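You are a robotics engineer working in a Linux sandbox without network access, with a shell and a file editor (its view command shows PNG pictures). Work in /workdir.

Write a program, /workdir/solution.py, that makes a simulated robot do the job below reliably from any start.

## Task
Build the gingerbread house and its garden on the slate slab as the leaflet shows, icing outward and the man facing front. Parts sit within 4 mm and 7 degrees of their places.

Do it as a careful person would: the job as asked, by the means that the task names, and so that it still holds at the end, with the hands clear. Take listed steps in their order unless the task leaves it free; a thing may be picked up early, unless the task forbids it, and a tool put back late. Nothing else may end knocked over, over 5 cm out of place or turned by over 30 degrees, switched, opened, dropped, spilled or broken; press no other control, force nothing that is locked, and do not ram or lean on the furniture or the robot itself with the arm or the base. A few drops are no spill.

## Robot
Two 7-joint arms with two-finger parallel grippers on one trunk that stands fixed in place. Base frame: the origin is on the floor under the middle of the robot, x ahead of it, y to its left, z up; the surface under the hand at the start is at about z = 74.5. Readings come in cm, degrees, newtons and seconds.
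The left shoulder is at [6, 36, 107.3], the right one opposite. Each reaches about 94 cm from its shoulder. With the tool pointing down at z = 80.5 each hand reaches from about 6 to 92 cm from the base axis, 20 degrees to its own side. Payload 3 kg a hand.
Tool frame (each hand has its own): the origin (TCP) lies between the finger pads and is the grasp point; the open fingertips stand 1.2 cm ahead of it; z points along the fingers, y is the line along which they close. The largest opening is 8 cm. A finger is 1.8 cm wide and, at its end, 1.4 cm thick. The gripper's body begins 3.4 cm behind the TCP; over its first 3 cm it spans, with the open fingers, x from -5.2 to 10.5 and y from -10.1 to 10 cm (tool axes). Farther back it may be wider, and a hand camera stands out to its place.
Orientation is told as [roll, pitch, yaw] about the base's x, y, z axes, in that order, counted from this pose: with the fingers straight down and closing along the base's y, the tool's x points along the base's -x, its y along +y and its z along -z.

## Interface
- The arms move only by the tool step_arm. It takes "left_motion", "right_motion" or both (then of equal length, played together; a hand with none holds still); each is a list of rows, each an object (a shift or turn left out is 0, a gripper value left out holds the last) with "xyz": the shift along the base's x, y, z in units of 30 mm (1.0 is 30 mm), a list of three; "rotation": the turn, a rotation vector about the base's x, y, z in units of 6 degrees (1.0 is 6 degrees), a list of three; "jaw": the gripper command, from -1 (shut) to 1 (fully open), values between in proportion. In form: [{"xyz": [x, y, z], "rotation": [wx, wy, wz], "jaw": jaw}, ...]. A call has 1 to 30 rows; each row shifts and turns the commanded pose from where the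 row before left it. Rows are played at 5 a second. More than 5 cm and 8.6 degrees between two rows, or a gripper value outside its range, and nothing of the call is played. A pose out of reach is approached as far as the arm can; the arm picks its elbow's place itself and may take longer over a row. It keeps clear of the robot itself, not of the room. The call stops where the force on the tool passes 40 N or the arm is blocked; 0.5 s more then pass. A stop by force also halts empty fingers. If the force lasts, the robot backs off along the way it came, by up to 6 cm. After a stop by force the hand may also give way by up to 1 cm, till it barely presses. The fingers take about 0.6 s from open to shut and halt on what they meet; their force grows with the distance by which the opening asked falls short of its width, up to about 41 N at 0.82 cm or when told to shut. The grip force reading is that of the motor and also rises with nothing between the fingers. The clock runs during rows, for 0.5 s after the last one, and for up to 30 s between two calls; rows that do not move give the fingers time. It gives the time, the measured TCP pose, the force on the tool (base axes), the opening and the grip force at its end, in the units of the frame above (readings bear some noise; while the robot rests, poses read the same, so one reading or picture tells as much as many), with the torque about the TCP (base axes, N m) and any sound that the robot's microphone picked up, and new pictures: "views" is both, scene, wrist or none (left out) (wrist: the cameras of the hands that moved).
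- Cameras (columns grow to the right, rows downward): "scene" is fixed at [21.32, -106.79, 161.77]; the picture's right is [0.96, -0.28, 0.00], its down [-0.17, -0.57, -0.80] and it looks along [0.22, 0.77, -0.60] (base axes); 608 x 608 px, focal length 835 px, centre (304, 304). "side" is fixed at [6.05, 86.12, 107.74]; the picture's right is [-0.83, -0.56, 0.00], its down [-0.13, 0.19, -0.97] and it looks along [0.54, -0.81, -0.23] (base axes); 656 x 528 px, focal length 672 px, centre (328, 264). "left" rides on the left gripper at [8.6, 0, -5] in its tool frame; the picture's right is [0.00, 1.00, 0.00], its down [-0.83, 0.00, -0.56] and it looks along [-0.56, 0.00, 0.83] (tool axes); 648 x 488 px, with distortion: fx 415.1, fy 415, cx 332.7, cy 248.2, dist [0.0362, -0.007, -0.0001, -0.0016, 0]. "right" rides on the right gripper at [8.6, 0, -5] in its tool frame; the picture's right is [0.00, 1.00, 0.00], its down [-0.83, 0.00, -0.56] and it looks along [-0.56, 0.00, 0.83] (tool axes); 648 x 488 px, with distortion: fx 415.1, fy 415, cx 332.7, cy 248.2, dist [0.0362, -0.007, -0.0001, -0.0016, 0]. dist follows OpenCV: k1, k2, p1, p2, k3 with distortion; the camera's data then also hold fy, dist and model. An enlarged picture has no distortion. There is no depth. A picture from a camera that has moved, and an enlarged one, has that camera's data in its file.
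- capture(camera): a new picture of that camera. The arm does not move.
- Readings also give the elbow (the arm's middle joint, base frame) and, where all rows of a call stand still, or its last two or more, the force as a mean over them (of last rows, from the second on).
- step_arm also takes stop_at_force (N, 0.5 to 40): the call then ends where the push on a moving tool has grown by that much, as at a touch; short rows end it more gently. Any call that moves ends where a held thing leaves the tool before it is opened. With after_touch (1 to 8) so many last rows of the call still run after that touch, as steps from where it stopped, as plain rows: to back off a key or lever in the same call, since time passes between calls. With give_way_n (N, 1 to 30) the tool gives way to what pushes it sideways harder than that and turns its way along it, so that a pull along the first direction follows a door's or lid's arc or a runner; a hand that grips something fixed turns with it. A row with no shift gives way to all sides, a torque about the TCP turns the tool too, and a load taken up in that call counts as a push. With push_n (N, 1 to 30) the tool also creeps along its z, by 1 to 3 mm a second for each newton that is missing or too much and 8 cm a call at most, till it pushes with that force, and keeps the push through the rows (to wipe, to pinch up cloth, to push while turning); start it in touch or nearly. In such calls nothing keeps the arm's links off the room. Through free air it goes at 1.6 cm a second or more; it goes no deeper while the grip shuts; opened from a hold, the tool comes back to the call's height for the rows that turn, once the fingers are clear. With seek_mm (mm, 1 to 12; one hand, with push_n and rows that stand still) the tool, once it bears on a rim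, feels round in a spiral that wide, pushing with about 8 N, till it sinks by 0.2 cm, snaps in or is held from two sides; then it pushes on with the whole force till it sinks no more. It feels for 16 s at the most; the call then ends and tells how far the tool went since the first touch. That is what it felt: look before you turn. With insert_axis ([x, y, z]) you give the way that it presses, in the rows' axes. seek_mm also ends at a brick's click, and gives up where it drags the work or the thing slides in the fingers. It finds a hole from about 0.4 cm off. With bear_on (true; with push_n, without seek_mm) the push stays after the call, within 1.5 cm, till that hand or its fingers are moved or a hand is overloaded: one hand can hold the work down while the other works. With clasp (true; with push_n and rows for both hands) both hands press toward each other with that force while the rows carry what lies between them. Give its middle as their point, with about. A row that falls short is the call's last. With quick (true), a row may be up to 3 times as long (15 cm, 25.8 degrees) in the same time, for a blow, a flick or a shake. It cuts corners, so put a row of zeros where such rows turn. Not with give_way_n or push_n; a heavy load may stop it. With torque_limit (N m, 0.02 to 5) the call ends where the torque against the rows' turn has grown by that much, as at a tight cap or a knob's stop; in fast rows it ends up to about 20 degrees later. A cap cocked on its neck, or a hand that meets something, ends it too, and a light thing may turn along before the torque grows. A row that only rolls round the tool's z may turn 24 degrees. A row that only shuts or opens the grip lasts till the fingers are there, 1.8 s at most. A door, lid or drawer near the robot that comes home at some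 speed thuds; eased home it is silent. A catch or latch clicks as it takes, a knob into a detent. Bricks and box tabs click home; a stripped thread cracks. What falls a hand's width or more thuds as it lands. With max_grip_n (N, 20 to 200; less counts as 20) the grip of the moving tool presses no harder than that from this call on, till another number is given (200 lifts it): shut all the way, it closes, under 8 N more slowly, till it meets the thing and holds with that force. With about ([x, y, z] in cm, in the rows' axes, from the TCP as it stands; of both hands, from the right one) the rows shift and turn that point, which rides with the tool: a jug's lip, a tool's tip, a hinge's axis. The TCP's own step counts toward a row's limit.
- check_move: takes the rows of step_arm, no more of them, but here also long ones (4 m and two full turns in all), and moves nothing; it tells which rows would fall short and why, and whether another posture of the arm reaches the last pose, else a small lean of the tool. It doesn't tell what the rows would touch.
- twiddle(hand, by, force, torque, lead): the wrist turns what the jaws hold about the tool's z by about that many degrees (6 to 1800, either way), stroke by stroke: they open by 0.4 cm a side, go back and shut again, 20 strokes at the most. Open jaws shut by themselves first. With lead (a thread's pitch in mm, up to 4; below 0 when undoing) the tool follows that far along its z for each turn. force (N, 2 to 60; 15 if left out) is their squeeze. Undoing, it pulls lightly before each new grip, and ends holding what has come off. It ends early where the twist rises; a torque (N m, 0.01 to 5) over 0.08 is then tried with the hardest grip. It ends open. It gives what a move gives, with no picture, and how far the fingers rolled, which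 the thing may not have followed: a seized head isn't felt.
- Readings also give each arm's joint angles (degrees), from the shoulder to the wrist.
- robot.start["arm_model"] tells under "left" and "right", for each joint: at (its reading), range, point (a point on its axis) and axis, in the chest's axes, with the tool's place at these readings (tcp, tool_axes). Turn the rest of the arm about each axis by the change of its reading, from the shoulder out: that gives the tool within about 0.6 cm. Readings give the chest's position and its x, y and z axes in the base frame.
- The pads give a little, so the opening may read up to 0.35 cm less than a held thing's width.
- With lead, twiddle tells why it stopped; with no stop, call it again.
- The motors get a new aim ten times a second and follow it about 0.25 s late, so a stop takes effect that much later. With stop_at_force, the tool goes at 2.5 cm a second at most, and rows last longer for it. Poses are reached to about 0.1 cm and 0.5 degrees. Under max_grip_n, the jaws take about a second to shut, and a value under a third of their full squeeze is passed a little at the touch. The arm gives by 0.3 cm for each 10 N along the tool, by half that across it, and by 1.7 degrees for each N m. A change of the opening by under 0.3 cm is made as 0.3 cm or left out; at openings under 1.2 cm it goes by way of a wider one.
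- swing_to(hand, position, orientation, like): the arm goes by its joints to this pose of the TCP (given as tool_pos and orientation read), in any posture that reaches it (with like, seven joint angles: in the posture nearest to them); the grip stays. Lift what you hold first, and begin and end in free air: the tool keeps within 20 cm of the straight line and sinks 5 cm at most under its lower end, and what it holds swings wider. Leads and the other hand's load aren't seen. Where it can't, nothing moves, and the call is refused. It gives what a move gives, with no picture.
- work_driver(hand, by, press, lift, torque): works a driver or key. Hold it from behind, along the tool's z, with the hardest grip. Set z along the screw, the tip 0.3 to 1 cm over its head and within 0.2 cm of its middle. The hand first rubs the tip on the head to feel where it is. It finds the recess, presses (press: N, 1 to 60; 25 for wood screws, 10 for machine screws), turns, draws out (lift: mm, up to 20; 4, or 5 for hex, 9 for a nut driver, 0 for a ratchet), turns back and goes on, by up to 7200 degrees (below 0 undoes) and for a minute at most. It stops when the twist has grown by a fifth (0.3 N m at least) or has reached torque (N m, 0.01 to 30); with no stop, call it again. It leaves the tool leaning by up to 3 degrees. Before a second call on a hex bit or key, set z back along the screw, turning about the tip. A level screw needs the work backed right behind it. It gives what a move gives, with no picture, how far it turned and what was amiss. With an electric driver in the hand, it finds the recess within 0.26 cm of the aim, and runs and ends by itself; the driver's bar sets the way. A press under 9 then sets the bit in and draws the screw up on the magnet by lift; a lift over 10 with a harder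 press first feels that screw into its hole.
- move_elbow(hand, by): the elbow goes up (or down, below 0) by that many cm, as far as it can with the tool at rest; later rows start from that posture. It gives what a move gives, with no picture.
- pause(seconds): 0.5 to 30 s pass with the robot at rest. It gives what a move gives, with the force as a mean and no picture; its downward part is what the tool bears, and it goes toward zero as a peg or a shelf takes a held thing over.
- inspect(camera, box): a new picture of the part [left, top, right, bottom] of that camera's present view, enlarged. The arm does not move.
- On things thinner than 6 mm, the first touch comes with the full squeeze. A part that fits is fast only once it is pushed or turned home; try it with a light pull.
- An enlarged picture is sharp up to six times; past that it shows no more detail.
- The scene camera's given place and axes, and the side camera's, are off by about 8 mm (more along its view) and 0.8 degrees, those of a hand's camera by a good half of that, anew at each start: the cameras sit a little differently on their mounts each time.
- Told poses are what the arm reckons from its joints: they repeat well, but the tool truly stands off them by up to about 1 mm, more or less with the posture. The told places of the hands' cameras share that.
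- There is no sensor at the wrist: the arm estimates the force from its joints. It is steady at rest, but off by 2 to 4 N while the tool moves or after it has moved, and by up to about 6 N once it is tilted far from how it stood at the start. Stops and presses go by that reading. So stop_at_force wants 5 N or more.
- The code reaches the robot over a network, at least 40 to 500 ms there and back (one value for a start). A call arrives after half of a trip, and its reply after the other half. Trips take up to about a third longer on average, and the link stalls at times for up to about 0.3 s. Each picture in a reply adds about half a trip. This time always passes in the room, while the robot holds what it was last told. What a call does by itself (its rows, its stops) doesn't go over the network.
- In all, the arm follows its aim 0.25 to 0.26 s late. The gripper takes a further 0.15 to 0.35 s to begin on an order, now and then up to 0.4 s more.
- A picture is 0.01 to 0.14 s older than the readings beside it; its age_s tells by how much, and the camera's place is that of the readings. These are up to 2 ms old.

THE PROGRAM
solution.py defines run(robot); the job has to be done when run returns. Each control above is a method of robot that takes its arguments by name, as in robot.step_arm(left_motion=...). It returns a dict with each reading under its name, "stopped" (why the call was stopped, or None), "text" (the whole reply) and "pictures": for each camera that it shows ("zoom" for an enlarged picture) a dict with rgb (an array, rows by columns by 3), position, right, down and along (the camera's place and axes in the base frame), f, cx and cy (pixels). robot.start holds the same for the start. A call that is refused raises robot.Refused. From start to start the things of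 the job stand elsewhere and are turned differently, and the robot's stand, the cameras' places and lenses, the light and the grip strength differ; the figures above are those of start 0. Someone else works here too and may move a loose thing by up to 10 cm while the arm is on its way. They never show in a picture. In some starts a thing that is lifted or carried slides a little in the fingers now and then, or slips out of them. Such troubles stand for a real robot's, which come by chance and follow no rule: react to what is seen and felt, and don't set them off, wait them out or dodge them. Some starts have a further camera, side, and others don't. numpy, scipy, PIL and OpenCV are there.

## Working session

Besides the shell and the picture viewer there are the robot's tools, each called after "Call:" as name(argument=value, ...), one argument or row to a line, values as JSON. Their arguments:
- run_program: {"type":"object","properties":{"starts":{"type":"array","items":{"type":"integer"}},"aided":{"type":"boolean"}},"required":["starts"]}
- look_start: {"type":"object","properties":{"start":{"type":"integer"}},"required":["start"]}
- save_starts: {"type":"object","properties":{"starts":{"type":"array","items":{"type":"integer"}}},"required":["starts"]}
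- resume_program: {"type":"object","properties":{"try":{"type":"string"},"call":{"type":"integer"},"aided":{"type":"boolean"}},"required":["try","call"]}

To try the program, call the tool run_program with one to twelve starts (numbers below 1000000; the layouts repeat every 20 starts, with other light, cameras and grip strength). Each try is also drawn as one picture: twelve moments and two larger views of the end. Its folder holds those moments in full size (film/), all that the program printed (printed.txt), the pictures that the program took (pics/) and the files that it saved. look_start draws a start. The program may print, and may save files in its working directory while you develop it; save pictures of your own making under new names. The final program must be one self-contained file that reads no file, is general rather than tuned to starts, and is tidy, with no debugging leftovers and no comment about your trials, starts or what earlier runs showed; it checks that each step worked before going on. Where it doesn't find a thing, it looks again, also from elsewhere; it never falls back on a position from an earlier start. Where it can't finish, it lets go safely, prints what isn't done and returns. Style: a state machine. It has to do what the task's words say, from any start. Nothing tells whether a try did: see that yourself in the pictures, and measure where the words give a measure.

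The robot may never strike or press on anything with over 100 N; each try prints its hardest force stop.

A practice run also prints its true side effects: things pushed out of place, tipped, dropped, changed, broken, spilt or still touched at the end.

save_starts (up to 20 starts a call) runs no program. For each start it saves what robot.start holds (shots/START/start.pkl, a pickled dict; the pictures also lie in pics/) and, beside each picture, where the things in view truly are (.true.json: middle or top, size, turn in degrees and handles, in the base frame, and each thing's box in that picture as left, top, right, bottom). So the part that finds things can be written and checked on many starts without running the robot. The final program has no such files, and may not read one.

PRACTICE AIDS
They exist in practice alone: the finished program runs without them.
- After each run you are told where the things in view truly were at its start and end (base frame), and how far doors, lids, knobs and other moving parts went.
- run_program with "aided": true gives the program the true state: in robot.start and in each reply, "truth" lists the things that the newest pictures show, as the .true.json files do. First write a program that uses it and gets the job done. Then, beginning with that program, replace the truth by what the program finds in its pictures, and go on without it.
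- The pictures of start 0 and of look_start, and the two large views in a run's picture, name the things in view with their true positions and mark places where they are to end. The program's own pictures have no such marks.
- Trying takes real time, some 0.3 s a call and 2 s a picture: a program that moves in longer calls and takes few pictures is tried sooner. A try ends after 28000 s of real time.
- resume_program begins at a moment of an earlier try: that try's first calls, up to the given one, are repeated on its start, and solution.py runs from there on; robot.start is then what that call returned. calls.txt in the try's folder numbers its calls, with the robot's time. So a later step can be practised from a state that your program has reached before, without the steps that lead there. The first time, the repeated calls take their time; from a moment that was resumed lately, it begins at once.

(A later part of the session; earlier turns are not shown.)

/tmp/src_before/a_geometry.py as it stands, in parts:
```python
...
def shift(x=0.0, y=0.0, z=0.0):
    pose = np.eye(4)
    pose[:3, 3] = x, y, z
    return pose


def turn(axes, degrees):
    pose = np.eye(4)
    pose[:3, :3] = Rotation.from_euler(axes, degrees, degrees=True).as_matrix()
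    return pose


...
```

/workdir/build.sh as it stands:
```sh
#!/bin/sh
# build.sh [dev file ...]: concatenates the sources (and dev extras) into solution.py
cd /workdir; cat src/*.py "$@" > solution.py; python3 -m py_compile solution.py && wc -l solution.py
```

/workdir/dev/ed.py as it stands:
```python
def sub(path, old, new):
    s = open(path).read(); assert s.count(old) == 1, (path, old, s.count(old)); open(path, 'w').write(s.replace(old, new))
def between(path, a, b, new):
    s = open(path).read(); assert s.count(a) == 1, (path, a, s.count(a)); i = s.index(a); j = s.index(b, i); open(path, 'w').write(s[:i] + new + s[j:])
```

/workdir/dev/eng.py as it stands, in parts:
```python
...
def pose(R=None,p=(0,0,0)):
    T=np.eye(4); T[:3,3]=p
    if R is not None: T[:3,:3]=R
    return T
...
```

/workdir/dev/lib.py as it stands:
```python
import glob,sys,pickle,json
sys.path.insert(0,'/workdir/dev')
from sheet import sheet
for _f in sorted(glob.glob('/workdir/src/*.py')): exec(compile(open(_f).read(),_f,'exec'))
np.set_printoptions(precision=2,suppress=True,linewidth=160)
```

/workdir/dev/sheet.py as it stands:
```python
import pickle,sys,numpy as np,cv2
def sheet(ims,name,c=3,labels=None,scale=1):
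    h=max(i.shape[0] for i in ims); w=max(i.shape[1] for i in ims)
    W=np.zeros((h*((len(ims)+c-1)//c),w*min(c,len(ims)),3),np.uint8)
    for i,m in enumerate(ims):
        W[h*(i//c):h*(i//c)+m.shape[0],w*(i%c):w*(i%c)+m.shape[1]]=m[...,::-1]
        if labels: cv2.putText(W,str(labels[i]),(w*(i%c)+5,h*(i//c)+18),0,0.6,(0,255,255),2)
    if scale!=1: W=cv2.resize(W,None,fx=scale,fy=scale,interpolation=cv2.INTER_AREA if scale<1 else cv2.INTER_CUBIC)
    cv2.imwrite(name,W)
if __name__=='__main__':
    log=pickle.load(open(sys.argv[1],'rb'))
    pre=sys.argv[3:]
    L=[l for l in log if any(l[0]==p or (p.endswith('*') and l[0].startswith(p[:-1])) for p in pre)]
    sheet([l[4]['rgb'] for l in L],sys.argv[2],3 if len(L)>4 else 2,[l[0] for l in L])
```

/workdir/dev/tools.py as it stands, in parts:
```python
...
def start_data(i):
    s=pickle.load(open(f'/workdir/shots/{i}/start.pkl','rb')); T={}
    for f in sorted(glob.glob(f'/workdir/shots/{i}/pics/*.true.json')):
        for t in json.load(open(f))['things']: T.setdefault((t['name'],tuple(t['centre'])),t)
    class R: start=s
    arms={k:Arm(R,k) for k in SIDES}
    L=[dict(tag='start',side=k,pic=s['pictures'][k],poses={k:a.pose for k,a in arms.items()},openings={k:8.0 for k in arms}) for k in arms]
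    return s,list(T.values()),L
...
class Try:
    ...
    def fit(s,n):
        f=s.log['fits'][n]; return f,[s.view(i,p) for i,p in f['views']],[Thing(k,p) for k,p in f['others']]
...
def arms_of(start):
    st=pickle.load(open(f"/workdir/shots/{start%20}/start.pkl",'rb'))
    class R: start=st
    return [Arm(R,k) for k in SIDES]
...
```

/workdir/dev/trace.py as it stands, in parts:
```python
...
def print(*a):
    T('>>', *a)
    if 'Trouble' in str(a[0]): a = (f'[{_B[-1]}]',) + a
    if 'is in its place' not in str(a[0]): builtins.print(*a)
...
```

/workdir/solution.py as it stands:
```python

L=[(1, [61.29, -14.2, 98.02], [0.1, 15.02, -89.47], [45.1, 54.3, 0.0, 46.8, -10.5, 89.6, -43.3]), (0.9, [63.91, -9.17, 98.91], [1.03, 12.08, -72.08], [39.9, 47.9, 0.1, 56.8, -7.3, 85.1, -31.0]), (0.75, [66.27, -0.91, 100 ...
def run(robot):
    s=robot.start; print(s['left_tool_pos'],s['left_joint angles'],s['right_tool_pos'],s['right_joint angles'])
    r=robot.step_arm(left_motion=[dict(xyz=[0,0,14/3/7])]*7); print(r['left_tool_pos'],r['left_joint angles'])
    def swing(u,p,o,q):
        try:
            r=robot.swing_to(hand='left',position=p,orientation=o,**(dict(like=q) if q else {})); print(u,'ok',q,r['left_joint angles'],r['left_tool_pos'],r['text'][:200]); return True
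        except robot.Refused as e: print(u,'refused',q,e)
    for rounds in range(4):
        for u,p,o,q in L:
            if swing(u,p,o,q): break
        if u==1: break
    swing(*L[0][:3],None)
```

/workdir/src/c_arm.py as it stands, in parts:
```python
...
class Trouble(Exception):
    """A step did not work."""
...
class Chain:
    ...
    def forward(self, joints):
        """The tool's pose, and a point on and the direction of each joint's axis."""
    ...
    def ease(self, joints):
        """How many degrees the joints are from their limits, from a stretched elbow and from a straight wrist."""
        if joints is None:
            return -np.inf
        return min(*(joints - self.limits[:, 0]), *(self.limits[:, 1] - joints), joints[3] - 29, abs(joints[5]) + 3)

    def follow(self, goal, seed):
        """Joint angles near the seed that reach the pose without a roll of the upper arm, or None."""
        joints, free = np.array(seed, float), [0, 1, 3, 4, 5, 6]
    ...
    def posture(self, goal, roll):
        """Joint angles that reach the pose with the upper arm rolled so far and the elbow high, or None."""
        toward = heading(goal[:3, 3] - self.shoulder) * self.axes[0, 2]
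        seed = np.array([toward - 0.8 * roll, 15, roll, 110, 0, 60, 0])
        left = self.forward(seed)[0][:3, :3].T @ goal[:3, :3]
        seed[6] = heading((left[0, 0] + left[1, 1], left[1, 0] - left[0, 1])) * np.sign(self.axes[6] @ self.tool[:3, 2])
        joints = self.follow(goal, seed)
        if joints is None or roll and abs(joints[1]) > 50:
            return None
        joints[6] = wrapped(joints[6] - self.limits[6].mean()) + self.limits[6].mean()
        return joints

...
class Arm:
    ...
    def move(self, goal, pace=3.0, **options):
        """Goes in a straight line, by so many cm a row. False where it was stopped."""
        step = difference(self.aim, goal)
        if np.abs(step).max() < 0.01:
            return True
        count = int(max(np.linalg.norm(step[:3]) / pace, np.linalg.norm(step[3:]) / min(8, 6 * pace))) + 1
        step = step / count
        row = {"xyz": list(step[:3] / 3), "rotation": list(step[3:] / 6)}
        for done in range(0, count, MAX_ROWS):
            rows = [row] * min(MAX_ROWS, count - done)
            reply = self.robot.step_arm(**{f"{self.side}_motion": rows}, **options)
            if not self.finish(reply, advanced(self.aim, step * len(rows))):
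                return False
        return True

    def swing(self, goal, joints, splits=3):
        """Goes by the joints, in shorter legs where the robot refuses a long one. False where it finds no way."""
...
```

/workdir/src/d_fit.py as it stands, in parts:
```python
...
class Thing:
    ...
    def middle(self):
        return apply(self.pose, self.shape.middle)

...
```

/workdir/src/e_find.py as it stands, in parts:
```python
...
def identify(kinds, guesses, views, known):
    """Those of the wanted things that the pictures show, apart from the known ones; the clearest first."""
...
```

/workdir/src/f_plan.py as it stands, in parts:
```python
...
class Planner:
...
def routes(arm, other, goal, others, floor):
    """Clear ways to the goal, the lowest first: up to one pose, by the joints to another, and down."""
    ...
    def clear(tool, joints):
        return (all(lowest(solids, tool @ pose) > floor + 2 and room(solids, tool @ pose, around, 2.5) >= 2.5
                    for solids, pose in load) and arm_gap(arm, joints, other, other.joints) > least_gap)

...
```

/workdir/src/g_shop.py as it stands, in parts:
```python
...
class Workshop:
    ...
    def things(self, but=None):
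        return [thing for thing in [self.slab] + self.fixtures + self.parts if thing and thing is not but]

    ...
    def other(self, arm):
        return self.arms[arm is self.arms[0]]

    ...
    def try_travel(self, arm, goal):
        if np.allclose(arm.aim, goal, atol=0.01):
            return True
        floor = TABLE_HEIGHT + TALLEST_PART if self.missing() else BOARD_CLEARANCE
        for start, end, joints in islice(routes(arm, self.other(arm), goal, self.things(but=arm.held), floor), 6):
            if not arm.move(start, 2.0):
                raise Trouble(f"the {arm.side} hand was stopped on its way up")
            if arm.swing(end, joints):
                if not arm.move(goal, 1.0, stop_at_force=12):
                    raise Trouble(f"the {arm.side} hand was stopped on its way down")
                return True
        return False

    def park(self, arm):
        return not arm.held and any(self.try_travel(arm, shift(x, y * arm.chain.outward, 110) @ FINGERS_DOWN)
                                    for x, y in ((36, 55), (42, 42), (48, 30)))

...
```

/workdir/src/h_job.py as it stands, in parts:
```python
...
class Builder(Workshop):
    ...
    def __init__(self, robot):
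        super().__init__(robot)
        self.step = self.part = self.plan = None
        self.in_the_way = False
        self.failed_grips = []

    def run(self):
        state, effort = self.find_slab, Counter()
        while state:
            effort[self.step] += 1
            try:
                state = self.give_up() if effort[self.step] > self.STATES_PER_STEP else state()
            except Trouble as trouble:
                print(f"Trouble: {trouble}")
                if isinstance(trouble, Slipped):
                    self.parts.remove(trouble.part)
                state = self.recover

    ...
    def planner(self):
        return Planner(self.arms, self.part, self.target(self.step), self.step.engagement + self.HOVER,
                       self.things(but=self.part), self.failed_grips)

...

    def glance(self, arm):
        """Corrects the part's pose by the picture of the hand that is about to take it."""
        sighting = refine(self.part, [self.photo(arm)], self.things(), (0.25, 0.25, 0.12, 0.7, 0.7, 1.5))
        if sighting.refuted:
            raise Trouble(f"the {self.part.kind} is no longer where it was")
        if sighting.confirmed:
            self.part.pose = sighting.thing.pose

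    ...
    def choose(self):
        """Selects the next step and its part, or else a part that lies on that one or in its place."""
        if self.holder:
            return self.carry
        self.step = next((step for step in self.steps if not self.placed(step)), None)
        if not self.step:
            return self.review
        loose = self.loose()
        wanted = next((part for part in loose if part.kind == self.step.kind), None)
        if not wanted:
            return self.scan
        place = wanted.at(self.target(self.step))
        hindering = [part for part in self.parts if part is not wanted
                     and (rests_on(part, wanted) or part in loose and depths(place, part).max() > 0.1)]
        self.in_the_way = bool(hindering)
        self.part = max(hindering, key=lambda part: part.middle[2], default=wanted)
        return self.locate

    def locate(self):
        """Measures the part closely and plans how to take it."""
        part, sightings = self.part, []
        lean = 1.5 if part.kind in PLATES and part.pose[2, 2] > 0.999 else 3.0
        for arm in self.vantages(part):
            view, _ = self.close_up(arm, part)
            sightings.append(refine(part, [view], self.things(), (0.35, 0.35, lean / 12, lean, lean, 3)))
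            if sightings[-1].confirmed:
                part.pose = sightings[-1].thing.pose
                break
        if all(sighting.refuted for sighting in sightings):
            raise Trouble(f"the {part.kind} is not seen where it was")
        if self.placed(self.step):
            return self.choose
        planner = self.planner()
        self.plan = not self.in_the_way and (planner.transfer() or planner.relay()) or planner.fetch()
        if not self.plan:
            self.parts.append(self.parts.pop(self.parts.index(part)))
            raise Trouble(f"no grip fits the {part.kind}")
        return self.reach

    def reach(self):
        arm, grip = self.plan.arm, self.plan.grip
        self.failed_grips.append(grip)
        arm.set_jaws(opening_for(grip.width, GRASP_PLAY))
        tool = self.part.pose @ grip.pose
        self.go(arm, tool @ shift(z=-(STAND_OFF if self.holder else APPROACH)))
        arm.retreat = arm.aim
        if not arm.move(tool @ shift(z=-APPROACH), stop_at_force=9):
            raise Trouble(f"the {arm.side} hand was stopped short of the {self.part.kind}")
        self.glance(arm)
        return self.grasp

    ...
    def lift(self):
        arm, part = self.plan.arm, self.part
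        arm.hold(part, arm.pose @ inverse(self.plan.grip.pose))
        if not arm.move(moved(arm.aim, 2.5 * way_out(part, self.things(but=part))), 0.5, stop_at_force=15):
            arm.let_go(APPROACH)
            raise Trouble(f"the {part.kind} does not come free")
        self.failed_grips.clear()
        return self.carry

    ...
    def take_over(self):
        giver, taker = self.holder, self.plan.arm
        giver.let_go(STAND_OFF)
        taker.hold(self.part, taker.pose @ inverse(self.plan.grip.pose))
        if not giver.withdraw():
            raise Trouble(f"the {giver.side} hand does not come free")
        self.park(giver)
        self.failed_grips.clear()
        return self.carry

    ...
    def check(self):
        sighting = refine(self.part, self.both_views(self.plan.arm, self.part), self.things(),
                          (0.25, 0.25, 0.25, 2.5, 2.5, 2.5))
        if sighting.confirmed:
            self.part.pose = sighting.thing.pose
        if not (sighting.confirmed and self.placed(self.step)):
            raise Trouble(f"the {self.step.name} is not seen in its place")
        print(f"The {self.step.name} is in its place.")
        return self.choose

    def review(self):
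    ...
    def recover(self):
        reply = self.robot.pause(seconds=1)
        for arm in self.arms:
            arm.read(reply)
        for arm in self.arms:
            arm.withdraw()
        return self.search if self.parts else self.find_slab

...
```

```bash
cd /workdir && cat dev/trace.py dev/tools.py dev/plans.py dev/ed.py; ls dev runs
```

```text
# ======== dev only
import pickle, time, sys, traceback, builtins
np.set_printoptions(precision=2, suppress=True, linewidth=200)
_T = open('trace.txt', 'w'); _LOG = dict(views=[], fits=[]); _B = []; _t0 = time.time()
def T(*a): builtins.print(*a, file=_T, flush=True)
def print(*a):
    T('>>', *a)
    if 'Trouble' in str(a[0]): a = (f'[{_B[-1]}]',) + a
    if 'is in its place' not in str(a[0]): builtins.print(*a)
_photo = Workshop.photo
def photo(self, arm, box=None):
    v = _photo(self, arm, box); v.index = len(_LOG['views'])
    _LOG['views'].append(dict(side=arm.side, box=box, pose=v.pose, focal=v.focal, centre=v.centre, dist=v.distortion, cast=v.cast,
        poses={a.side: a.pose for a in self.arms}, openings={a.side: a.opening for a in self.arms}, joints={a.side: a.joints for a in self.arms}, state=_B[-1] if _B else '',
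        mounts={a.side: a.mount for a in self.arms}, call=self.robot.n))
    return v
Workshop.photo = photo
def _note(thing, S, views, others, extra, **k):
    T(f'   fit#{len(_LOG["fits"])} {thing.kind} v{[v.index for v in views]} agree {S.agreement:.2f} seen {S.seen:.0f}', *extra)
    _LOG['fits'].append(dict(kind=thing.kind, pose=thing.pose, result=S.thing.pose, merit=S.merit, views=[(v.index, v.pose) for v in views], others=[(t.kind, t.pose) for t in others if t is not thing], **k))
_refine = refine
def refine(thing, views, others, spread):
    S = _refine(thing, views, others, spread)
    if sys._getframe(1).f_code.co_name != 'identify':
        _note(thing, S, views, others, [np.r_[S.thing.middle - thing.middle, difference(thing.pose, S.thing.pose)[3:]]], spread=spread)
    return S
_held = refine_held
def refine_held(part, views, others, hand):
    S = _held(part, views, others, hand)
    _note(part, S, views, others, ['tool', untwist(inverse(hand) @ S.thing.pose @ inverse(part.pose) @ hand)], hand=hand)
    return S
_identify = identify
def identify(kinds, guesses, views, known):
    t = time.time(); F = _identify(kinds, guesses, views, known)
    if kinds:
        T(f'   identify#{len(_LOG["fits"])} v{[v.index for v in views]} {len(F)}/{len(kinds)} {time.time()-t:.0f}s', '; '.join(f'{x.kind} {x.middle.round(1)} up {x.pose[2, :3].round(2)}' for x in F) if len(kinds) < 9 else '')
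        _LOG['fits'].append(dict(kinds=list(kinds), views=[(v.index, v.pose) for v in views], others=[(t.kind, t.pose) for t in known], found=[(t.kind, t.pose) for t in F]))
    return F
def _tl(P): return round(np.degrees(np.arccos(np.clip(-P[2, 2], -1, 1))))
def _wrapplan(name):
    f = getattr(Planner, name)
    def g(self, *a):
        t = time.time(); P = f(self, *a)
        if sys._getframe(1).f_code.co_name in ('locate', 'present', 'carry', 'align'):
            if P: T('  ', name, P.arm.side, P.grip.pose[:3, 3], 'w', P.grip.width, 'tilt', _tl(self.part.pose @ P.grip.pose), P.goal is not None and _tl(P.goal @ P.grip.pose), 'drop', P.drop, 'cost', round(float(P.cost), 1), f'{time.time()-t:.0f}s')
            else: T('  ', name, 'NO PLAN', f'{time.time()-t:.0f}s')
            _LOG.setdefault('plans', []).append(dict(name=name, part=(self.part.kind, self.part.pose), goal=self.goals[0], rise=self.rise, others=[(t.kind, t.pose) for t in self.others], ok=bool(P), grip=P.grip and (P.grip.pose, P.grip.width), view=len(_LOG['views'])))
        return P
    setattr(Planner, name, g)
for _n in ('transfer', 'fetch', 'relay', 'handover', 'setting'): _wrapplan(_n)
_finish = Arm.finish
def finish(self, reply, aim):
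    _LOG['clock'] = reply['clock']
    extra = [l for l in reply['text'].split('\n') if 'heard' in l.lower()]
    if reply['stopped'] or extra: T('   STOP', self.side, (reply['stopped'] or '')[:90], extra, reply[self.side + '_ft_force'], 'left to go', aim[:3, 3] - reply[self.side + '_tool_pos'], 'w', reply[self.side + '_grip_width'])
    try: return _finish(self, reply, aim)
    finally:
        d = gap(self.pose, aim)
        if not reply['stopped'] and (d[0] > .25 or d[1] > 1.2): T('   SHORT', self.side, np.round(d, 2), self.joints, reply['text'][:150].replace('\n', ' ') if 'short' in reply['text'] else '')
        if np.abs(reply[self.side + '_ft_force']).max() > 6.5 and not reply['stopped']: T('   force', self.side, reply[self.side + '_ft_force'])
Arm.finish = finish
_jaws = Arm.set_jaws
def set_jaws(self, opening):
    _jaws(self, opening)
    if opening == 0: T('   closed', self.opening)
Arm.set_jaws = set_jaws
class _Robot:
    def __init__(s, r): s.r = r; s.n = 0; s.start = r.start; s.Refused = r.Refused
    def __getattr__(s, k):
        def call(**a):
            s.n += 1
            try:
                r = getattr(s.r, k)(**a)
                if r.get('truth') and r.get('pictures'): _LOG.setdefault('truth', {})[len(_LOG['views'])] = r['truth']
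                return r
            except s.r.Refused as e:
                T('   REFUSED', k, str(e)[:200]); raise
        return call
def _wrap(name):
    f = getattr(Builder, name)
    def g(self):
        _B.append(name); T(f'{name} [{self.step.name if self.step else ""}] call {self.robot.n} t {_LOG.get("clock")} real {time.time()-_t0:.0f}')
        _LOG.setdefault('states', []).append(dict(name=name, call=self.robot.n, slab=self.slab and self.slab.pose, parts=[(t.kind, t.pose) for t in self.parts], fixtures=[(t.kind, t.pose) for t in self.fixtures],
            step=self.step and self.steps.index(self.step), part=self.parts.index(self.part) if self.part in self.parts else None, view=len(_LOG["views"]),
            arms=[dict(mount=a.mount, cast=a.cast, aim=a.aim, pose=a.pose, joints=a.joints, opening=a.opening, held=a.held and self.parts.index(a.held), in_hand=a.in_hand) for a in self.arms]))
        if name == 'choose': pickle.dump(_LOG, open('log.pkl', 'wb'))
        return f(self)
    g.__name__ = name; setattr(Builder, name, g)
_names = list(Builder.__dict__)
for _n in _names[_names.index('find_slab'):]:
    if not _n.startswith('_'): _wrap(_n)
def _prepare(b): pass
def run(robot):
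    b = Builder(_Robot(robot))
    try: _prepare(b); b.run()
    except Exception: T(traceback.format_exc()); raise
    finally:
        T('mounts', [untwist(a.mount) for a in b.arms], 'casts', [a.cast for a in b.arms], 'slab', b.slab and untwist(b.slab.pose))
        pickle.dump(_LOG, open('log.pkl', 'wb'))
from lib import *
import time
NAMES={'slate slab':'slab','gingerbread wall':'wall','gingerbread door gable':'door gable','gingerbread plain gable':'plain gable','short biscuit tree':'short tree','tall biscuit tree':'tall tree','gingerbread roof':'roof','gingerbread man':'man','chocolate biscuit fence':'fence','candy stick':'stick'}
def true_things(truth):
    out=[]
    for t in truth:
        k=NAMES.get(t['name'])
        if not k: continue
        z={'slab':75.9,'stick':t['centre'][2]}.get(k,75.3)
        out.append(Thing(k,shift(*t['centre'][:2],z)@turn('z',t['yaw']+(90 if k=='stick' else 0)*0)))
    return out
class FakeArm(Arm):
    def __init__(s,pose,opening,mount=np.eye(4)): s.pose,s.opening,s.mount=pose,opening,mount
def view_of(l,mount=np.eye(4),cast=np.array([.08,.07])):
    arms={s:FakeArm(l['poses'][s],l['openings'][s],mount) for s in l['poses']}
    own=arms[l['side']]
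    hands=[(s,own.pose) for s in finger_solids(round(own.opening,2))]+[x for s,a in arms.items() if a is not own for x in a.solids()]
    return View(l['pic'],own.camera_pose(l['pic']),hands,cast)
def overlay(view,things,k=1,others=True):
    im=cv2.resize(view.rgb.astype('u1'),None,fx=k,fy=k,interpolation=cv2.INTER_CUBIC)
    for t in things:
        bl=[s for o in things if o is not t and o.kind!='slab' for s in o.solids()] if others else []
        c,o,_=visible_edges(t.shape,t.pose,view,bl)
        for p,oo in zip((view.project(apply(t.pose,t.shape.edges[c,0]))+.5)*k-.5,o):
            cv2.circle(im,tuple(np.round(p*16).astype(int)),14 if k<2 else 20,(0,255,255) if oo else (255,0,255),-1,cv2.LINE_AA,4)
    return im
def crop(im,view,thing,k=1,pad=15):
    p=view.project(apply(thing.pose,thing.shape.skin))*k
    a=np.maximum(p.min(0)-pad,0).astype(int); b=(p.max(0)+pad).astype(int)
    return im[a[1]:b[1],a[0]:b[0]]
def old_log(path):
    out={}
    for l in pickle.load(open(path,'rb')):
        def P(p,R): T=np.eye(4); T[:3,:3]=R; T[:3,3]=p; return T
        o='left' if l[1]=='right' else 'right'
        d=dict(tag=l[0],side=l[1],pic=l[4],poses={l[1]:P(l[2],l[3])},openings={l[1]:8.0})
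        if len(l)>5: d['poses'][o]=P(l[5],l[6]); d['openings']={'left':l[7],'right':l[8]}
        out[l[0]]=d
    return out
def start_data(i):
    s=pickle.load(open(f'/workdir/shots/{i}/start.pkl','rb')); T={}
    for f in sorted(glob.glob(f'/workdir/shots/{i}/pics/*.true.json')):
        for t in json.load(open(f))['things']: T.setdefault((t['name'],tuple(t['centre'])),t)
    class R: start=s
    arms={k:Arm(R,k) for k in SIDES}
    L=[dict(tag='start',side=k,pic=s['pictures'][k],poses={k:a.pose for k,a in arms.items()},openings={k:8.0 for k in arms}) for k in arms]
    return s,list(T.values()),L
PAL={'brown':(200,100,20),'green':(0,220,0),'red':(255,0,0),'yellow':(255,255,0),'grey':(80,80,120),'white':(255,255,255)}
def classes(v):
    im=np.zeros(v.rgb.shape)
    for k in('grey','brown','green','yellow','red','white'):
        a=v.colours[k][...,None]; im=im*(1-a)+a*PAL[k]
    return im.astype('u1')
class Try:
    def __init__(s,name):
        s.dir=glob.glob(f'/workdir/runs/{name}*')[0]; s.log=pickle.load(open(s.dir+'/log.pkl','rb'))
        s.files=[f for f in sorted(glob.glob(s.dir+'/pics/*.png'),key=lambda f:int(f.split('/')[-1].split('_')[0])) if not f.split('/')[-1].startswith('000_')]
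        s.files=s.files[len(s.files)-len(s.log['views']):]
    def view(s,i,pose=None):
        d=s.log['views'][i]; rgb=cv2.imread(s.files[i])[...,::-1]
        pic=dict(rgb=rgb,f=d['focal'][0],fy=d['focal'][1],cx=d['centre'][0]+.5,cy=d['centre'][1]+.5,dist=d['dist'])
        o='left' if d['side']=='right' else 'right'
        hands=[(x,d['poses'][d['side']]) for x in finger_solids(round(d['openings'][d['side']],2))]+FakeArm(d['poses'][o],d['openings'][o]).solids()
        v=View(pic,d['pose'] if pose is None else pose,hands,d['cast']); v.index=i; return v
    def fit(s,n):
        f=s.log['fits'][n]; return f,[s.view(i,p) for i,p in f['views']],[Thing(k,p) for k,p in f['others']]
    def show(s,n,k=1):
        f,V,O=s.fit(n); T=[Thing(f['kind'],f['result'])] if 'kind' in f else [Thing(*x) for x in f['found']]
        ims=[]
        for v in V:
            im=cv2.resize(v.rgb.astype('u1'),None,fx=k,fy=k,interpolation=cv2.INTER_CUBIC)
            for t in T:
                c,o,_=visible_edges(t.shape,t.pose,v,blockers_for(t,O))
                for p,oo in zip((v.project(apply(t.pose,t.shape.edges[c,0]))+.5)*k-.5,o):
                    cv2.circle(im,tuple(np.round(p*16).astype(int)),16,(0,255,255) if oo else (255,0,255),-1,cv2.LINE_AA,4)
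            ims.append(im)
        return ims
    def builder(s,call,name):
        st=pickle.load(open(f"/workdir/shots/{int(s.dir.split('start')[-1].split('_')[0])%20}/start.pkl",'rb'))
        class R: start=st
        B=Builder(R); S=[x for x in s.log['states'] if x['call']==call and x['name']==name][0]
        B.slab=Thing('slab',S['slab']); B.parts=[Thing(*x) for x in S['parts']]; B.fixtures=[Thing(*x) for x in S['fixtures']]
        v=[d for d in s.log['views'] if d['call']<=call][-1]
        for a,d in zip(B.arms,S['arms']):
            a.mount,a.cast,a.aim=d['mount'],d['cast'],d['aim']; a.pose=d.get('pose',a.aim)
            a.joints=d['joints'] if 'joints' in d else a.chain.follow(a.aim,v['joints'][a.side]); a.opening=d.get('opening',v['openings'][a.side])
            if d.get('held') is not None: a.held=B.parts[d['held']]; a.in_hand=d['in_hand']
        B.step=B.steps[S['step']] if S.get('step') is not None else next((x for x in B.steps if not B.placed(x)),None)
        if S.get('part') is not None: B.part=B.parts[S['part']]
        return B
def arms_of(start):
    st=pickle.load(open(f"/workdir/shots/{start%20}/start.pkl",'rb'))
    class R: start=st
    return [Arm(R,k) for k in SIDES]
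def planner_of(R,n):
    p=R.log['plans'][n]
    return Planner(arms_of(int(R.dir.split('start')[-1].split('_')[0])),Thing(*p['part']),p['goal'],p['rise'],[Thing(*x) for x in p['others']],[])
from tools import *
for i in map(int,sys.argv[1:]):
    s,T,L=start_data(i)
    class R: start=s
    B=Builder(R); things=true_things(T); B.slab=[t for t in things if t.kind=='slab'][0]; B.parts=sorted([t for t in things if t.kind!='slab'],key=lambda t:t.middle[0])
    B.fixtures=[Thing('leaflet',shift(*B.slab.pose[:3,3]))]+[Thing(f"{p.kind} rails",p.pose) for p in B.parts if p.kind in PLATES]
    print('layout',i)
    for st in B.steps:
        B.step=st; parts=[t for t in B.loose() if t.kind==st.kind]
        if not parts: print('  ',st.name,'not in truth'); B.parts.append(Thing(st.kind,B.target(st))); continue
        B.part=part=parts[0]; t=time.time()
        P=B.planner().transfer()
        if P:
            tl=lambda T:round(np.degrees(np.arccos(-T[2,2])))
            print('  ',st.name,P.arm.side,P.grip.pose[:3,3].round(1),'w',P.grip.width,'tilt',tl(part.pose@P.grip.pose),tl(P.goal@P.grip.pose),P.drop,round(P.cost,1),f'{time.time()-t:.0f}s')
        else: print('  ',st.name,'NO PLAN',f'{time.time()-t:.0f}s')
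        part.pose=B.target(st)
def sub(path, old, new):
    s = open(path).read(); assert s.count(old) == 1, (path, old, s.count(old)); open(path, 'w').write(s.replace(old, new))
def between(path, a, b, new):
    s = open(path).read(); assert s.count(a) == 1, (path, a, s.count(a)); i = s.index(a); j = s.index(b, i); open(path, 'w').write(s[:i] + new + s[j:])
dev:
base.py
bench.py
bundle.py
ed.py
eng.py
fallen.py
lib.py
logsheet.py
m1.py
m2.py
m3.py
m4.py
m5.py
m6.py
plans.py
sheet.py
show.py
squeeze.py
survey.py
tools.py
trace.py

runs:
002_start0
003_start0
004_start0
005_start0
006_start0
007_start1
007_start7
008_start0
009_start0
009_start1
010_start2
010_start3
010_start4
010_start5
010_start6
010_start7
011_start2
011_start3
011_start4
011_start5
012_start10
012_start11
012_start12
012_start13
012_start14
012_start15
012_start16
012_start17
012_start18
012_start19
012_start8
012_start9
013_start13
```

```bash
cd /workdir && export PYTHONPATH=dev:$PYTHONPATH && cat dev/lib.py | head -20; cat > /tmp/t1.py <<'E'
from tools import *
A=arms_of(17)
for a in A:
    print(a.side, a.chain.limits.T)
    for p in ((30,0),(30,-15),(35,20),(28,30),(45,0),(30,-40)):
        g=shift(p[0],p[1],85)@turn('z',-90)@turn('x',0)@FINGERS_DOWN
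        for roll in (0,30,-30,55,-55,75,-75):
            j=a.chain.posture(g,roll*a.chain.outward)
            if j is not None and abs(roll) in (0,55,75): print(p,roll,j.round(0),'elbow',a.chain.forward(j)[1][3].round(0),'ease',round(a.chain.ease(j)))
    break
E
python3 /tmp/t1.py
```

```text
import glob,sys,pickle,json
sys.path.insert(0,'/workdir/dev')
from sheet import sheet
for _f in sorted(glob.glob('/workdir/src/*.py')): exec(compile(open(_f).read(),_f,'exec'))
np.set_printoptions(precision=2,suppress=True,linewidth=160)
left [[-164.  -99. -164.    6. -164.  -33. -209.]
 [ 164.   99.  164.  174.  164.  179.  119.]]
(30, 0) 0 [ 56.   6.   0. 150.  -0.  23. -34.] elbow [ 13.  26. 138.] ease 24
(30, 0) 55 [ -3.  12.  55. 149. -24.  25. -17.] elbow [ 18.  30. 137.] ease 25
(30, 0) -55 [115.  12. -55. 149.  24.  25. -51.] elbow [  7.  23. 137.] ease 25
(30, 0) 75 [-26.  34.  75. 146. -57.  40.   6.] elbow [ 27.  37. 132.] ease 28
(30, 0) -75 [139.  34. -75. 146.  57.  40. -74.] elbow [ -3.  17. 132.] ease 25
(30, -15) 0 [ 65.  22.   0. 124.   0.  33. -25.] elbow [ 14.  18. 133.] ease 36
(30, -15) 55 [ 10.  39.  55. 121. -47.  45.   5.] elbow [ 28.  25. 129.] ease 48
(30, -15) -55 [119.  39. -55. 121.  47.  45. -56.] elbow [  0.  12. 129.] ease 45
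(35, 20) 0 [ 29.  -7.   0. 169.  -0.  18. -61.] elbow [ 10.  34. 140.] ease 5
(35, 20) 55 [-19. -10.  55. 168.  25.  20. -78.] elbow [  7.  29. 139.] ease 6
(35, 20) -55 [ 77. -10. -55. 168. -25.  20. -44.] elbow [ 12.  38. 139.] ease 6
(35, 20) 75 [-35. -17.  75. 166.  42.  24. -90.] elbow [  5.  25. 138.] ease 8
(35, 20) -75 [ 93. -17. -75. 166. -42.  24. -32.] elbow [ 14.  43. 138.] ease 8
(28, 30) 0 [ 15. -26.   0. 187.  -0.  19. -75.] elbow [ -0.  38. 139.] ease -13
(28, 30) 55 [ -15.  -32.   55.  183.   59.   30. -109.] elbow [ -5.  26. 137.] ease -9
(28, 30) -55 [ 45. -32. -55. 183. -59.  30. -40.] elbow [  2.  50. 137.] ease -9
(28, 30) 75 [ -28.  -47.   75.  180.   75.   47. -118.] elbow [-10.  19. 130.] ease -6
(28, 30) -75 [ 58. -47. -75. 180. -75.  47. -31.] elbow [  1.  59. 130.] ease -6
(45, 0) 0 [ 43.  18.   0. 131.   0.  30. -47.] elbow [ 19.  24. 135.] ease 33
(45, 0) 55 [-14.  33.  55. 129. -44.  40. -18.] elbow [ 28.  35. 131.] ease 43
(45, 0) -55 [ 99.  33. -55. 129.  44.  40. -77.] elbow [  9.  14. 131.] ease 43
(30, -40) 0 [ 72.  66.   0.  46.   0.  68. -18.] elbow [ 16.   5. 113.] ease 17
```

```bash
cd /workdir && export PYTHONPATH=dev:$PYTHONPATH && cat > /tmp/e1.py <<'E'
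from ed import *
sub('src/c_arm.py','''        if joints is None or roll and abs(joints[1]) > 50:
            return None
''','''        if joints is None:
            return None
        elbow = self.forward(joints)[1][3]
        if roll and (abs(joints[1]) > 50 or elbow[1] * self.outward < 22):
            return None
''')
between('src/g_shop.py','        for start, end, joints in islice(routes(','        return False\n\n    def park','''        for refusals in range(4):
            ways = routes(arm, self.other(arm), goal, self.things(but=arm.held), floor)
            for start, end, joints in islice(ways, refusals, refusals + 1):
                if not arm.move(start, 2.0):
                    raise Trouble(f"the {arm.side} hand was stopped on its way up")
                if arm.swing(end, joints):
                    if not arm.move(goal, 1.0, stop_at_force=12):
                        raise Trouble(f"the {arm.side} hand was stopped on its way down")
                    return True
                break
            else:
                break
''')
E
python3 /tmp/e1.py; sed -n 68,95p src/g_shop.py
```

```text
        placed = [self.placed(step) for step in self.steps]
        return [part for part in self.parts if part not in placed]

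    @property
    def holder(self):
        return next((arm for arm in self.arms if arm.held), None)

    def other(self, arm):
        return self.arms[arm is self.arms[0]]

    def free_arms(self, point):
        """The arms that hold nothing, the one nearest to the point first."""
        return sorted((arm for arm in self.arms if not arm.held),
                      key=lambda arm: np.linalg.norm(point - arm.chain.shoulder))

    # ---- getting about

    def try_travel(self, arm, goal):
        if np.allclose(arm.aim, goal, atol=0.01):
            return True
        floor = TABLE_HEIGHT + TALLEST_PART if self.missing() else BOARD_CLEARANCE
        for refusals in range(4):
            ways = routes(arm, self.other(arm), goal, self.things(but=arm.held), floor)
            for start, end, joints in islice(ways, refusals, refusals + 1):
                if not arm.move(start, 2.0):
                    raise Trouble(f"the {arm.side} hand was stopped on its way up")
                if arm.swing(end, joints):
                    if not arm.move(goal, 1.0, stop_at_force=12):
```

```bash
cd /workdir && export PYTHONPATH=dev:$PYTHONPATH && cat > /tmp/e1.py <<'E'
from ed import *
between('src/g_shop.py','        for refusals in range(4):','        return False\n\n    def park','''        for refusals in range(4):
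            ways = routes(arm, self.other(arm), goal, self.things(but=arm.held), floor)
            way = next(islice(ways, refusals, None), None)
            if way is None:
                break
            start, end, joints = way
            if not arm.move(start, 2.0):
                raise Trouble(f"the {arm.side} hand was stopped on its way up")
            if arm.swing(end, joints):
                if not arm.move(goal, 1.0, stop_at_force=12):
                    raise Trouble(f"the {arm.side} hand was stopped on its way down")
                return True
''')
f='src/h_job.py'
sub(f,'''        self.failed_grips = []
''','''        self.tried_grips = []
        self.setbacks = 0
        self.unfit = Counter()
''')
sub(f,'''                print(f"Trouble: {trouble}")
''','''                print(f"Trouble: {trouble}")
                self.setbacks += 1
''')
sub(f,'self.things(but=self.part), self.failed_grips)','self.things(but=self.part), self.tried_grips)')
sub(f,'self.failed_grips.append(grip)','self.tried_grips.append(grip)')
sub(f,'''            raise Trouble(f"the {part.kind} does not come free")
        self.failed_grips.clear()
''','''            raise Trouble(f"the {part.kind} does not come free")
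        self.setbacks = 0
''')
sub(f,'''        self.park(giver)
        self.failed_grips.clear()
''','''        self.park(giver)
''')
sub(f,'''        print(f"The {self.step.name} is in its place.")
''','''        print(f"The {self.step.name} is in its place.")
        self.tried_grips.clear()
''')
sub(f,'''        if self.holder:
            return self.carry
        self.step = next(''','''        if self.holder:
            return self.carry if self.setbacks < 3 else self.put_down
        self.step = next(''')
sub(f,'''        if all(sighting.refuted for sighting in sightings):
            raise Trouble(f"the {part.kind} is not seen where it was")
''','''        if all(sighting.refuted for sighting in sightings):
            self.pass_over(part)
            raise Trouble(f"the {part.kind} is not seen where it was")
''')
sub(f,'''            self.parts.append(self.parts.pop(self.parts.index(part)))
            raise''','''            self.pass_over(part)
            raise''')
sub(f,'''    def glance(self, arm):''','''    def pass_over(self, part):
        """Gives the other parts of this kind the next turn. The third time, it counts as something else."""
        self.unfit[part] += 1
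        self.parts.remove(part)
        (self.parts if self.unfit[part] < 3 else self.fixtures).append(part)

    def glance(self, arm):''')
sub(f,'pause(seconds=1)','pause(seconds=3)')
E
python3 /tmp/e1.py; grep -n "failed_grips\|failures" src/*.py dev/*.py; (timeout 560 python3 dev/plans.py 1 7 12 13 14 > /tmp/p1.txt 2>&1 &  timeout 560 python3 dev/plans.py 16 17 18 19 2 > /tmp/p2.txt 2>&1; wait); cat /tmp/p1.txt /tmp/p2.txt | grep -v "wall\|short tree\|roof\|stick"
```

```text
src/f_plan.py:153:    def __init__(self, arms, part, target, rise, others, failures):
src/f_plan.py:161:        self.costs = np.array([grip.cost + 1.5 * sum(map(grip.resembles, failures)) for grip in self.grips])
/workdir/dev/plans.py:14: RuntimeWarning: invalid value encountered in arccos
  tl=lambda T:round(np.degrees(np.arccos(-T[2,2])))
layout 1
   door gable left [0.  0.  9.2] w 0.7 tilt 0 0 0.05 1.2 2s
   plain gable left [-0.1  0.   9.2] w 0.7 tilt 15 15 0.05 1.5 2s
   left tall tree left [-0.  -0.   4.9] w 3.6 tilt 0 0 0.05 3.2 6s
   right tall tree right [ 0.  -0.2  4.9] w 3.6 tilt 31 31 0.05 6.0 20s
   man right [0.  0.  5.6] w 0.7 tilt 0 0 0.05 1.7 1s
   fence right [0.  0.1 2.3] w 6.4 tilt 15 15 0.05 4.3 15s
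layout 7
   door gable left [0.  0.  9.2] w 0.7 tilt 0 0 0.05 1.0 1s
   plain gable left [-0.1  0.   9.2] w 0.7 tilt 15 15 0.05 1.3 1s
   left tall tree left [0.  0.2 5.2] w 3.6 tilt 15 15 0.05 3.7 10s
   right tall tree left [0.  0.2 5.2] w 3.6 tilt 15 15 0.05 3.6 8s
   man right [0.  0.  5.6] w 0.7 tilt 0 0 0.05 1.9 1s
   fence right [0.  0.1 2.3] w 6.4 tilt 15 15 0.05 5.2 26s
layout 12
   door gable left [0.  0.  9.2] w 0.7 tilt 0 0 0.05 1.3 1s
   plain gable left [-0.1  0.   9.2] w 0.7 tilt 15 15 0.05 1.6 1s
Traceback (most recent call last):
  File "/workdir/dev/plans.py", line 15, in <module>
    print('  ',st.name,P.arm.side,P.grip.pose[:3,3].round(1),'w',P.grip.width,'tilt',tl(part.pose@P.grip.pose),tl(P.goal@P.grip.pose),P.drop,round(P.cost,1),f'{time.time()-t:.0f}s')
                                                                                     ~~^^^^^^^^^^^^^^^^^^^^^^^
  File "/workdir/dev/plans.py", line 14, in <lambda>
    tl=lambda T:round(np.degrees(np.arccos(-T[2,2])))
                ~~~~~^^^^^^^^^^^^^^^^^^^^^^^^^^^^^^^^
ValueError: cannot convert float NaN to integer
/workdir/dev/plans.py:14: RuntimeWarning: invalid value encountered in arccos
  tl=lambda T:round(np.degrees(np.arccos(-T[2,2])))
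layout 16
   door gable left [0.  0.  9.2] w 0.7 tilt 0 0 0.05 1.0 1s
   plain gable left [-0.1  0.   9.2] w 0.7 tilt 15 15 0.05 1.3 2s
   left tall tree right [-0.  -0.2  5.2] w 3.6 tilt 15 15 0.05 4.0 15s
   right tall tree right [-0.  -0.   4.9] w 3.6 tilt 0 0 0.05 3.6 8s
   man right [0.  0.  5.6] w 0.7 tilt 0 0 0.05 1.5 1s
   fence right [0.  0.2 2.3] w 6.4 tilt 30 30 0.05 5.2 26s
layout 17
   door gable left [0.  0.  9.2] w 0.7 tilt 0 0 0.05 1.1 0s
   plain gable left [-0.1  0.   9.2] w 0.7 tilt 15 15 0.05 1.4 1s
Traceback (most recent call last):
  File "/workdir/dev/plans.py", line 15, in <module>
    print('  ',st.name,P.arm.side,P.grip.pose[:3,3].round(1),'w',P.grip.width,'tilt',tl(part.pose@P.grip.pose),tl(P.goal@P.grip.pose),P.drop,round(P.cost,1),f'{time.time()-t:.0f}s')
                                                                                     ~~^^^^^^^^^^^^^^^^^^^^^^^
  File "/workdir/dev/plans.py", line 14, in <lambda>
    tl=lambda T:round(np.degrees(np.arccos(-T[2,2])))
                ~~~~~^^^^^^^^^^^^^^^^^^^^^^^^^^^^^^^^
ValueError: cannot convert float NaN to integer
```

```bash
cd /workdir && export PYTHONPATH=dev:$PYTHONPATH && sed -i 's/np.arccos(-T\[2,2\])/np.arccos(np.clip(-T[2,2],-1,1))/' dev/plans.py && export OMP_NUM_THREADS=1 OPENBLAS_NUM_THREADS=1 && (timeout 570 python3 -u dev/plans.py 12 13 14 0 3 4 5 6 > /tmp/p1.txt 2>&1 &  timeout 570 python3 -u dev/plans.py 17 18 19 2 8 9 10 11 15 > /tmp/p2.txt 2>&1; wait); cat /tmp/p1.txt /tmp/p2.txt | grep  "layout\|NO PLAN\|fence\|tall\|Error"
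```

```text
layout 12
   left tall tree left [-0.  -0.   4.9] w 3.6 tilt 0 0 0.05 3.3 5s
   right tall tree left [0.1 0.2 5.2] w 3.6 tilt 17 17 0.05 6.1 16s
   fence right [0.  0.1 2.3] w 6.4 tilt 15 15 0.05 4.3 11s
layout 13
   left tall tree left [-0.  -0.   4.9] w 3.6 tilt 0 0 0.05 3.2 5s
   right tall tree left [0.  0.2 5.2] w 3.6 tilt 15 15 0.05 3.8 8s
   fence right [0.  0.1 2.3] w 6.4 tilt 15 15 0.05 4.0 12s
layout 14
   left tall tree left [-0.  -0.   4.9] w 3.6 tilt 0 0 0.05 4.0 13s
   right tall tree left [0.  0.2 5.2] w 3.6 tilt 15 15 0.05 3.6 8s
   fence right [0.  0.1 2.3] w 6.4 tilt 15 15 0.05 4.9 23s
layout 0
   left tall tree left [-0.  -0.   4.9] w 3.6 tilt 0 0 0.05 3.2 5s
   right tall tree left [0.  0.2 5.2] w 3.6 tilt 15 15 0.05 3.8 7s
   fence right [0.  0.1 2.3] w 6.4 tilt 15 15 0.05 3.9 12s
layout 3
   left tall tree left [-0.  -0.   4.9] w 3.6 tilt 0 0 0.05 3.1 5s
   right tall tree left [0.  0.2 5.2] w 3.6 tilt 15 15 0.05 3.7 7s
   fence right [0.  0.1 2.3] w 6.4 tilt 15 15 0.05 4.4 18s
layout 4
   left tall tree left [-0.  -0.   4.9] w 3.6 tilt 0 0 0.05 3.1 5s
   right tall tree left [0.  0.2 5.2] w 3.6 tilt 15 15 0.05 3.7 7s
   fence right [0.  0.1 2.3] w 6.4 tilt 15 15 0.05 3.9 14s
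layout 5
   left tall tree left [-0.  -0.   4.9] w 3.6 tilt 0 0 0.05 3.1 5s
   right tall tree left [0.  0.2 5.2] w 3.6 tilt 15 15 0.05 3.7 8s
   fence right [0.  0.1 2.3] w 6.4 tilt 15 15 0.05 4.1 15s
layout 6
   left tall tree left [-0.  -0.   4.9] w 3.6 tilt 0 0 0.05 3.1 5s
   right tall tree left [0.  0.2 5.2] w 3.6 tilt 15 15 0.05 3.7 7s
   fence right [0.  0.1 2.3] w 6.4 tilt 15 15 0.05 3.9 12s
layout 17
   left tall tree left [-0.  -0.   4.9] w 3.6 tilt 0 0 0.05 3.1 6s
   right tall tree left [0.  0.2 5.2] w 3.6 tilt 15 15 0.05 3.7 9s
   fence right [0.  0.1 2.3] w 6.4 tilt 15 15 0.05 4.3 19s
layout 18
   left tall tree left [-0.  -0.   4.9] w 3.6 tilt 0 0 0.05 3.1 6s
   right tall tree left [ 0.1 -0.2  5.6] w 3.6 tilt 17 17 0.05 6.6 24s
   fence right [0.  0.1 2.3] w 6.4 tilt 15 15 0.05 4.2 15s
layout 19
   left tall tree left [-0.  -0.   4.9] w 3.6 tilt 0 0 0.05 3.2 5s
   right tall tree left [0.  0.2 5.2] w 3.6 tilt 15 15 0.05 3.8 8s
   fence right [0.  0.1 2.3] w 6.4 tilt 15 15 0.05 4.2 17s
layout 2
   left tall tree left [-0.  -0.   4.9] w 3.6 tilt 0 0 0.05 3.1 5s
   right tall tree left [0.  0.2 5.2] w 3.6 tilt 15 15 0.05 3.7 8s
   fence right [0.  0.1 2.3] w 6.4 tilt 15 15 0.05 4.2 15s
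layout 8
   left tall tree left [-0.  -0.   4.9] w 3.6 tilt 0 0 0.05 3.2 5s
   right tall tree left [0.  0.2 5.2] w 3.6 tilt 15 15 0.05 3.8 8s
   fence right [0.  0.1 2.3] w 6.4 tilt 15 15 0.05 4.1 14s
layout 9
   left tall tree left [-0.  -0.   4.9] w 3.6 tilt 0 0 0.05 3.2 4s
   right tall tree left [0.  0.2 5.2] w 3.6 tilt 15 15 0.05 3.8 8s
   fence right [0.  0.1 2.3] w 6.4 tilt 15 15 0.05 3.9 13s
layout 10
   left tall tree left [-0.  -0.   4.9] w 3.6 tilt 0 0 0.05 3.1 5s
   right tall tree left [0.  0.2 5.2] w 3.6 tilt 15 15 0.05 3.7 8s
   fence right [0.  0.1 2.3] w 6.4 tilt 15 15 0.05 3.9 12s
layout 11
   left tall tree left [-0.  -0.   4.9] w 3.6 tilt 0 0 0.05 3.2 5s
   right tall tree left [0.  0.2 5.2] w 3.6 tilt 15 15 0.05 3.8 7s
   fence right [0.  0.1 2.3] w 6.4 tilt 15 15 0.05 4.0 11s
layout 15
   left tall tree left [-0.  -0.   4.9] w 3.6 tilt 0 0 0.05 3.2 6s
   right tall tree left [0.1 0.2 5.2] w 3.6 tilt 17 17 0.05 5.9 16s
   fence right [0.  0.1 2.3] w 6.4 tilt 15 15 0.05 4.3 13s
```

```bash
cd /workdir && export PYTHONPATH=dev:$PYTHONPATH && cat > /tmp/t2.py <<'E'
from tools import *
R=Try('012_start18')
f,V,O=R.fit(21)
print(f.keys(), f['kinds'])
slab=[t for t in O if t.kind=='slab'][0]
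O=[slab,Thing('leaflet',shift(*slab.pose[:3,3]))]
t=time.time()
F=identify(f['kinds'],laid_out,V,O)
for x in F: print(x.kind,x.middle.round(1))
print(time.time()-t)
s,T,L=start_data(18)
print([(t['name'],t['centre']) for t in T if 'stick' in t['name']])
E
(python3 /tmp/t2.py > /tmp/o1.txt 2>&1 & timeout 560 python3 dev/bench.py now 2>&1 | tail -30; wait); cat /tmp/o1.txt
```

```text
now
  + wall               10 agree [0.55 0.62 0.67] edge [0.57 0.7 ] col [0.92 0.97]
  + short tree         13 agree [0.52 0.6  0.65] edge [0.53 0.68] col [0.94 0.96]
  + door gable         10 agree [0.46 0.48 0.56] edge [0.5  0.58] col [0.91 0.94]
  + tall tree          15 agree [0.43 0.48 0.58] edge [0.48 0.62] col [0.88 0.93]
  + plain gable        10 agree [0.41 0.52 0.57] edge [0.52 0.6 ] col [0.8  0.95]
  + stick              3 agree [0.65 0.65 0.66] edge [0.78 0.83] col [0.79 0.83]
  + man                5 agree [0.56 0.6  0.62] edge [0.63 0.65] col [0.83 0.97]
  + fence              2 agree [0.71 0.72 0.74] edge [0.74 0.76] col [0.97 0.97]
  + roof               6 agree [0.55 0.58 0.72] edge [0.57 0.76] col [0.94 0.98]
  - near               72 agree [0.12 0.19 0.3 ] edge [0.22 0.38] col [0.55 0.78]
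  - gone               67 agree [0.05 0.19 0.62] edge [0.14 0.67] col [0.36 0.92]
  - kind wall          10 agree [0.42 0.44 0.46] edge [0.73 0.8 ] col [0.55 0.61]
  - kind tall tree     13 agree [0.45 0.47 0.51] edge [0.53 0.61] col [0.84 0.94]
  - kind plain gable   10 agree [0.52 0.58 0.62] edge [0.57 0.7 ] col [0.91 0.95]
  - kind short tree    15 agree [0.35 0.47 0.72] edge [0.57 0.76] col [0.61 0.94]
  - kind door gable    10 agree [0.45 0.48 0.48] edge [0.55 0.62] col [0.82 0.86]
  - kind fence         2 agree [0.15 0.17 0.17] edge [0.25 0.29] col [0.61 0.64]
  - kind man           2 agree [0.14 0.17 0.18] edge [0.21 0.24] col [0.66 0.72]
dict_keys(['kinds', 'views', 'others', 'found']) ['wall', 'wall', 'door gable', 'plain gable', 'roof', 'roof', 'stick', 'short tree', 'short tree', 'tall tree', 'tall tree', 'man', 'fence']
roof [ 43.7 -49.2  76.3]
roof [ 42.6 -33.9  76.4]
short tree [39.2 32.2 78.4]
short tree [46.2 32.7 78.3]
stick [ 54.5 -38.6  76.6]
wall [40.1 20.7 78.4]
wall [47.1 21.3 78.4]
fence [ 61.3 -43.2  76.9]
man [ 60.6 -33.2  78.7]
tall tree [61.8 33.9 79.3]
tall tree [53.7 33.3 79.3]
door gable [54.5 21.8 80.9]
plain gable [62.6 22.4 80.9]
14.94531536102295
[('candy stick', [54.5, -38.6, 76.6])]
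```

```bash
cd /workdir && ./build.sh dev/trace.py && df -h /workdir | tail -1 && du -sh runs
```

```text
2151 solution.py
/dev/vda        252G  3.7G   78G   5% /
2.1G	runs
```

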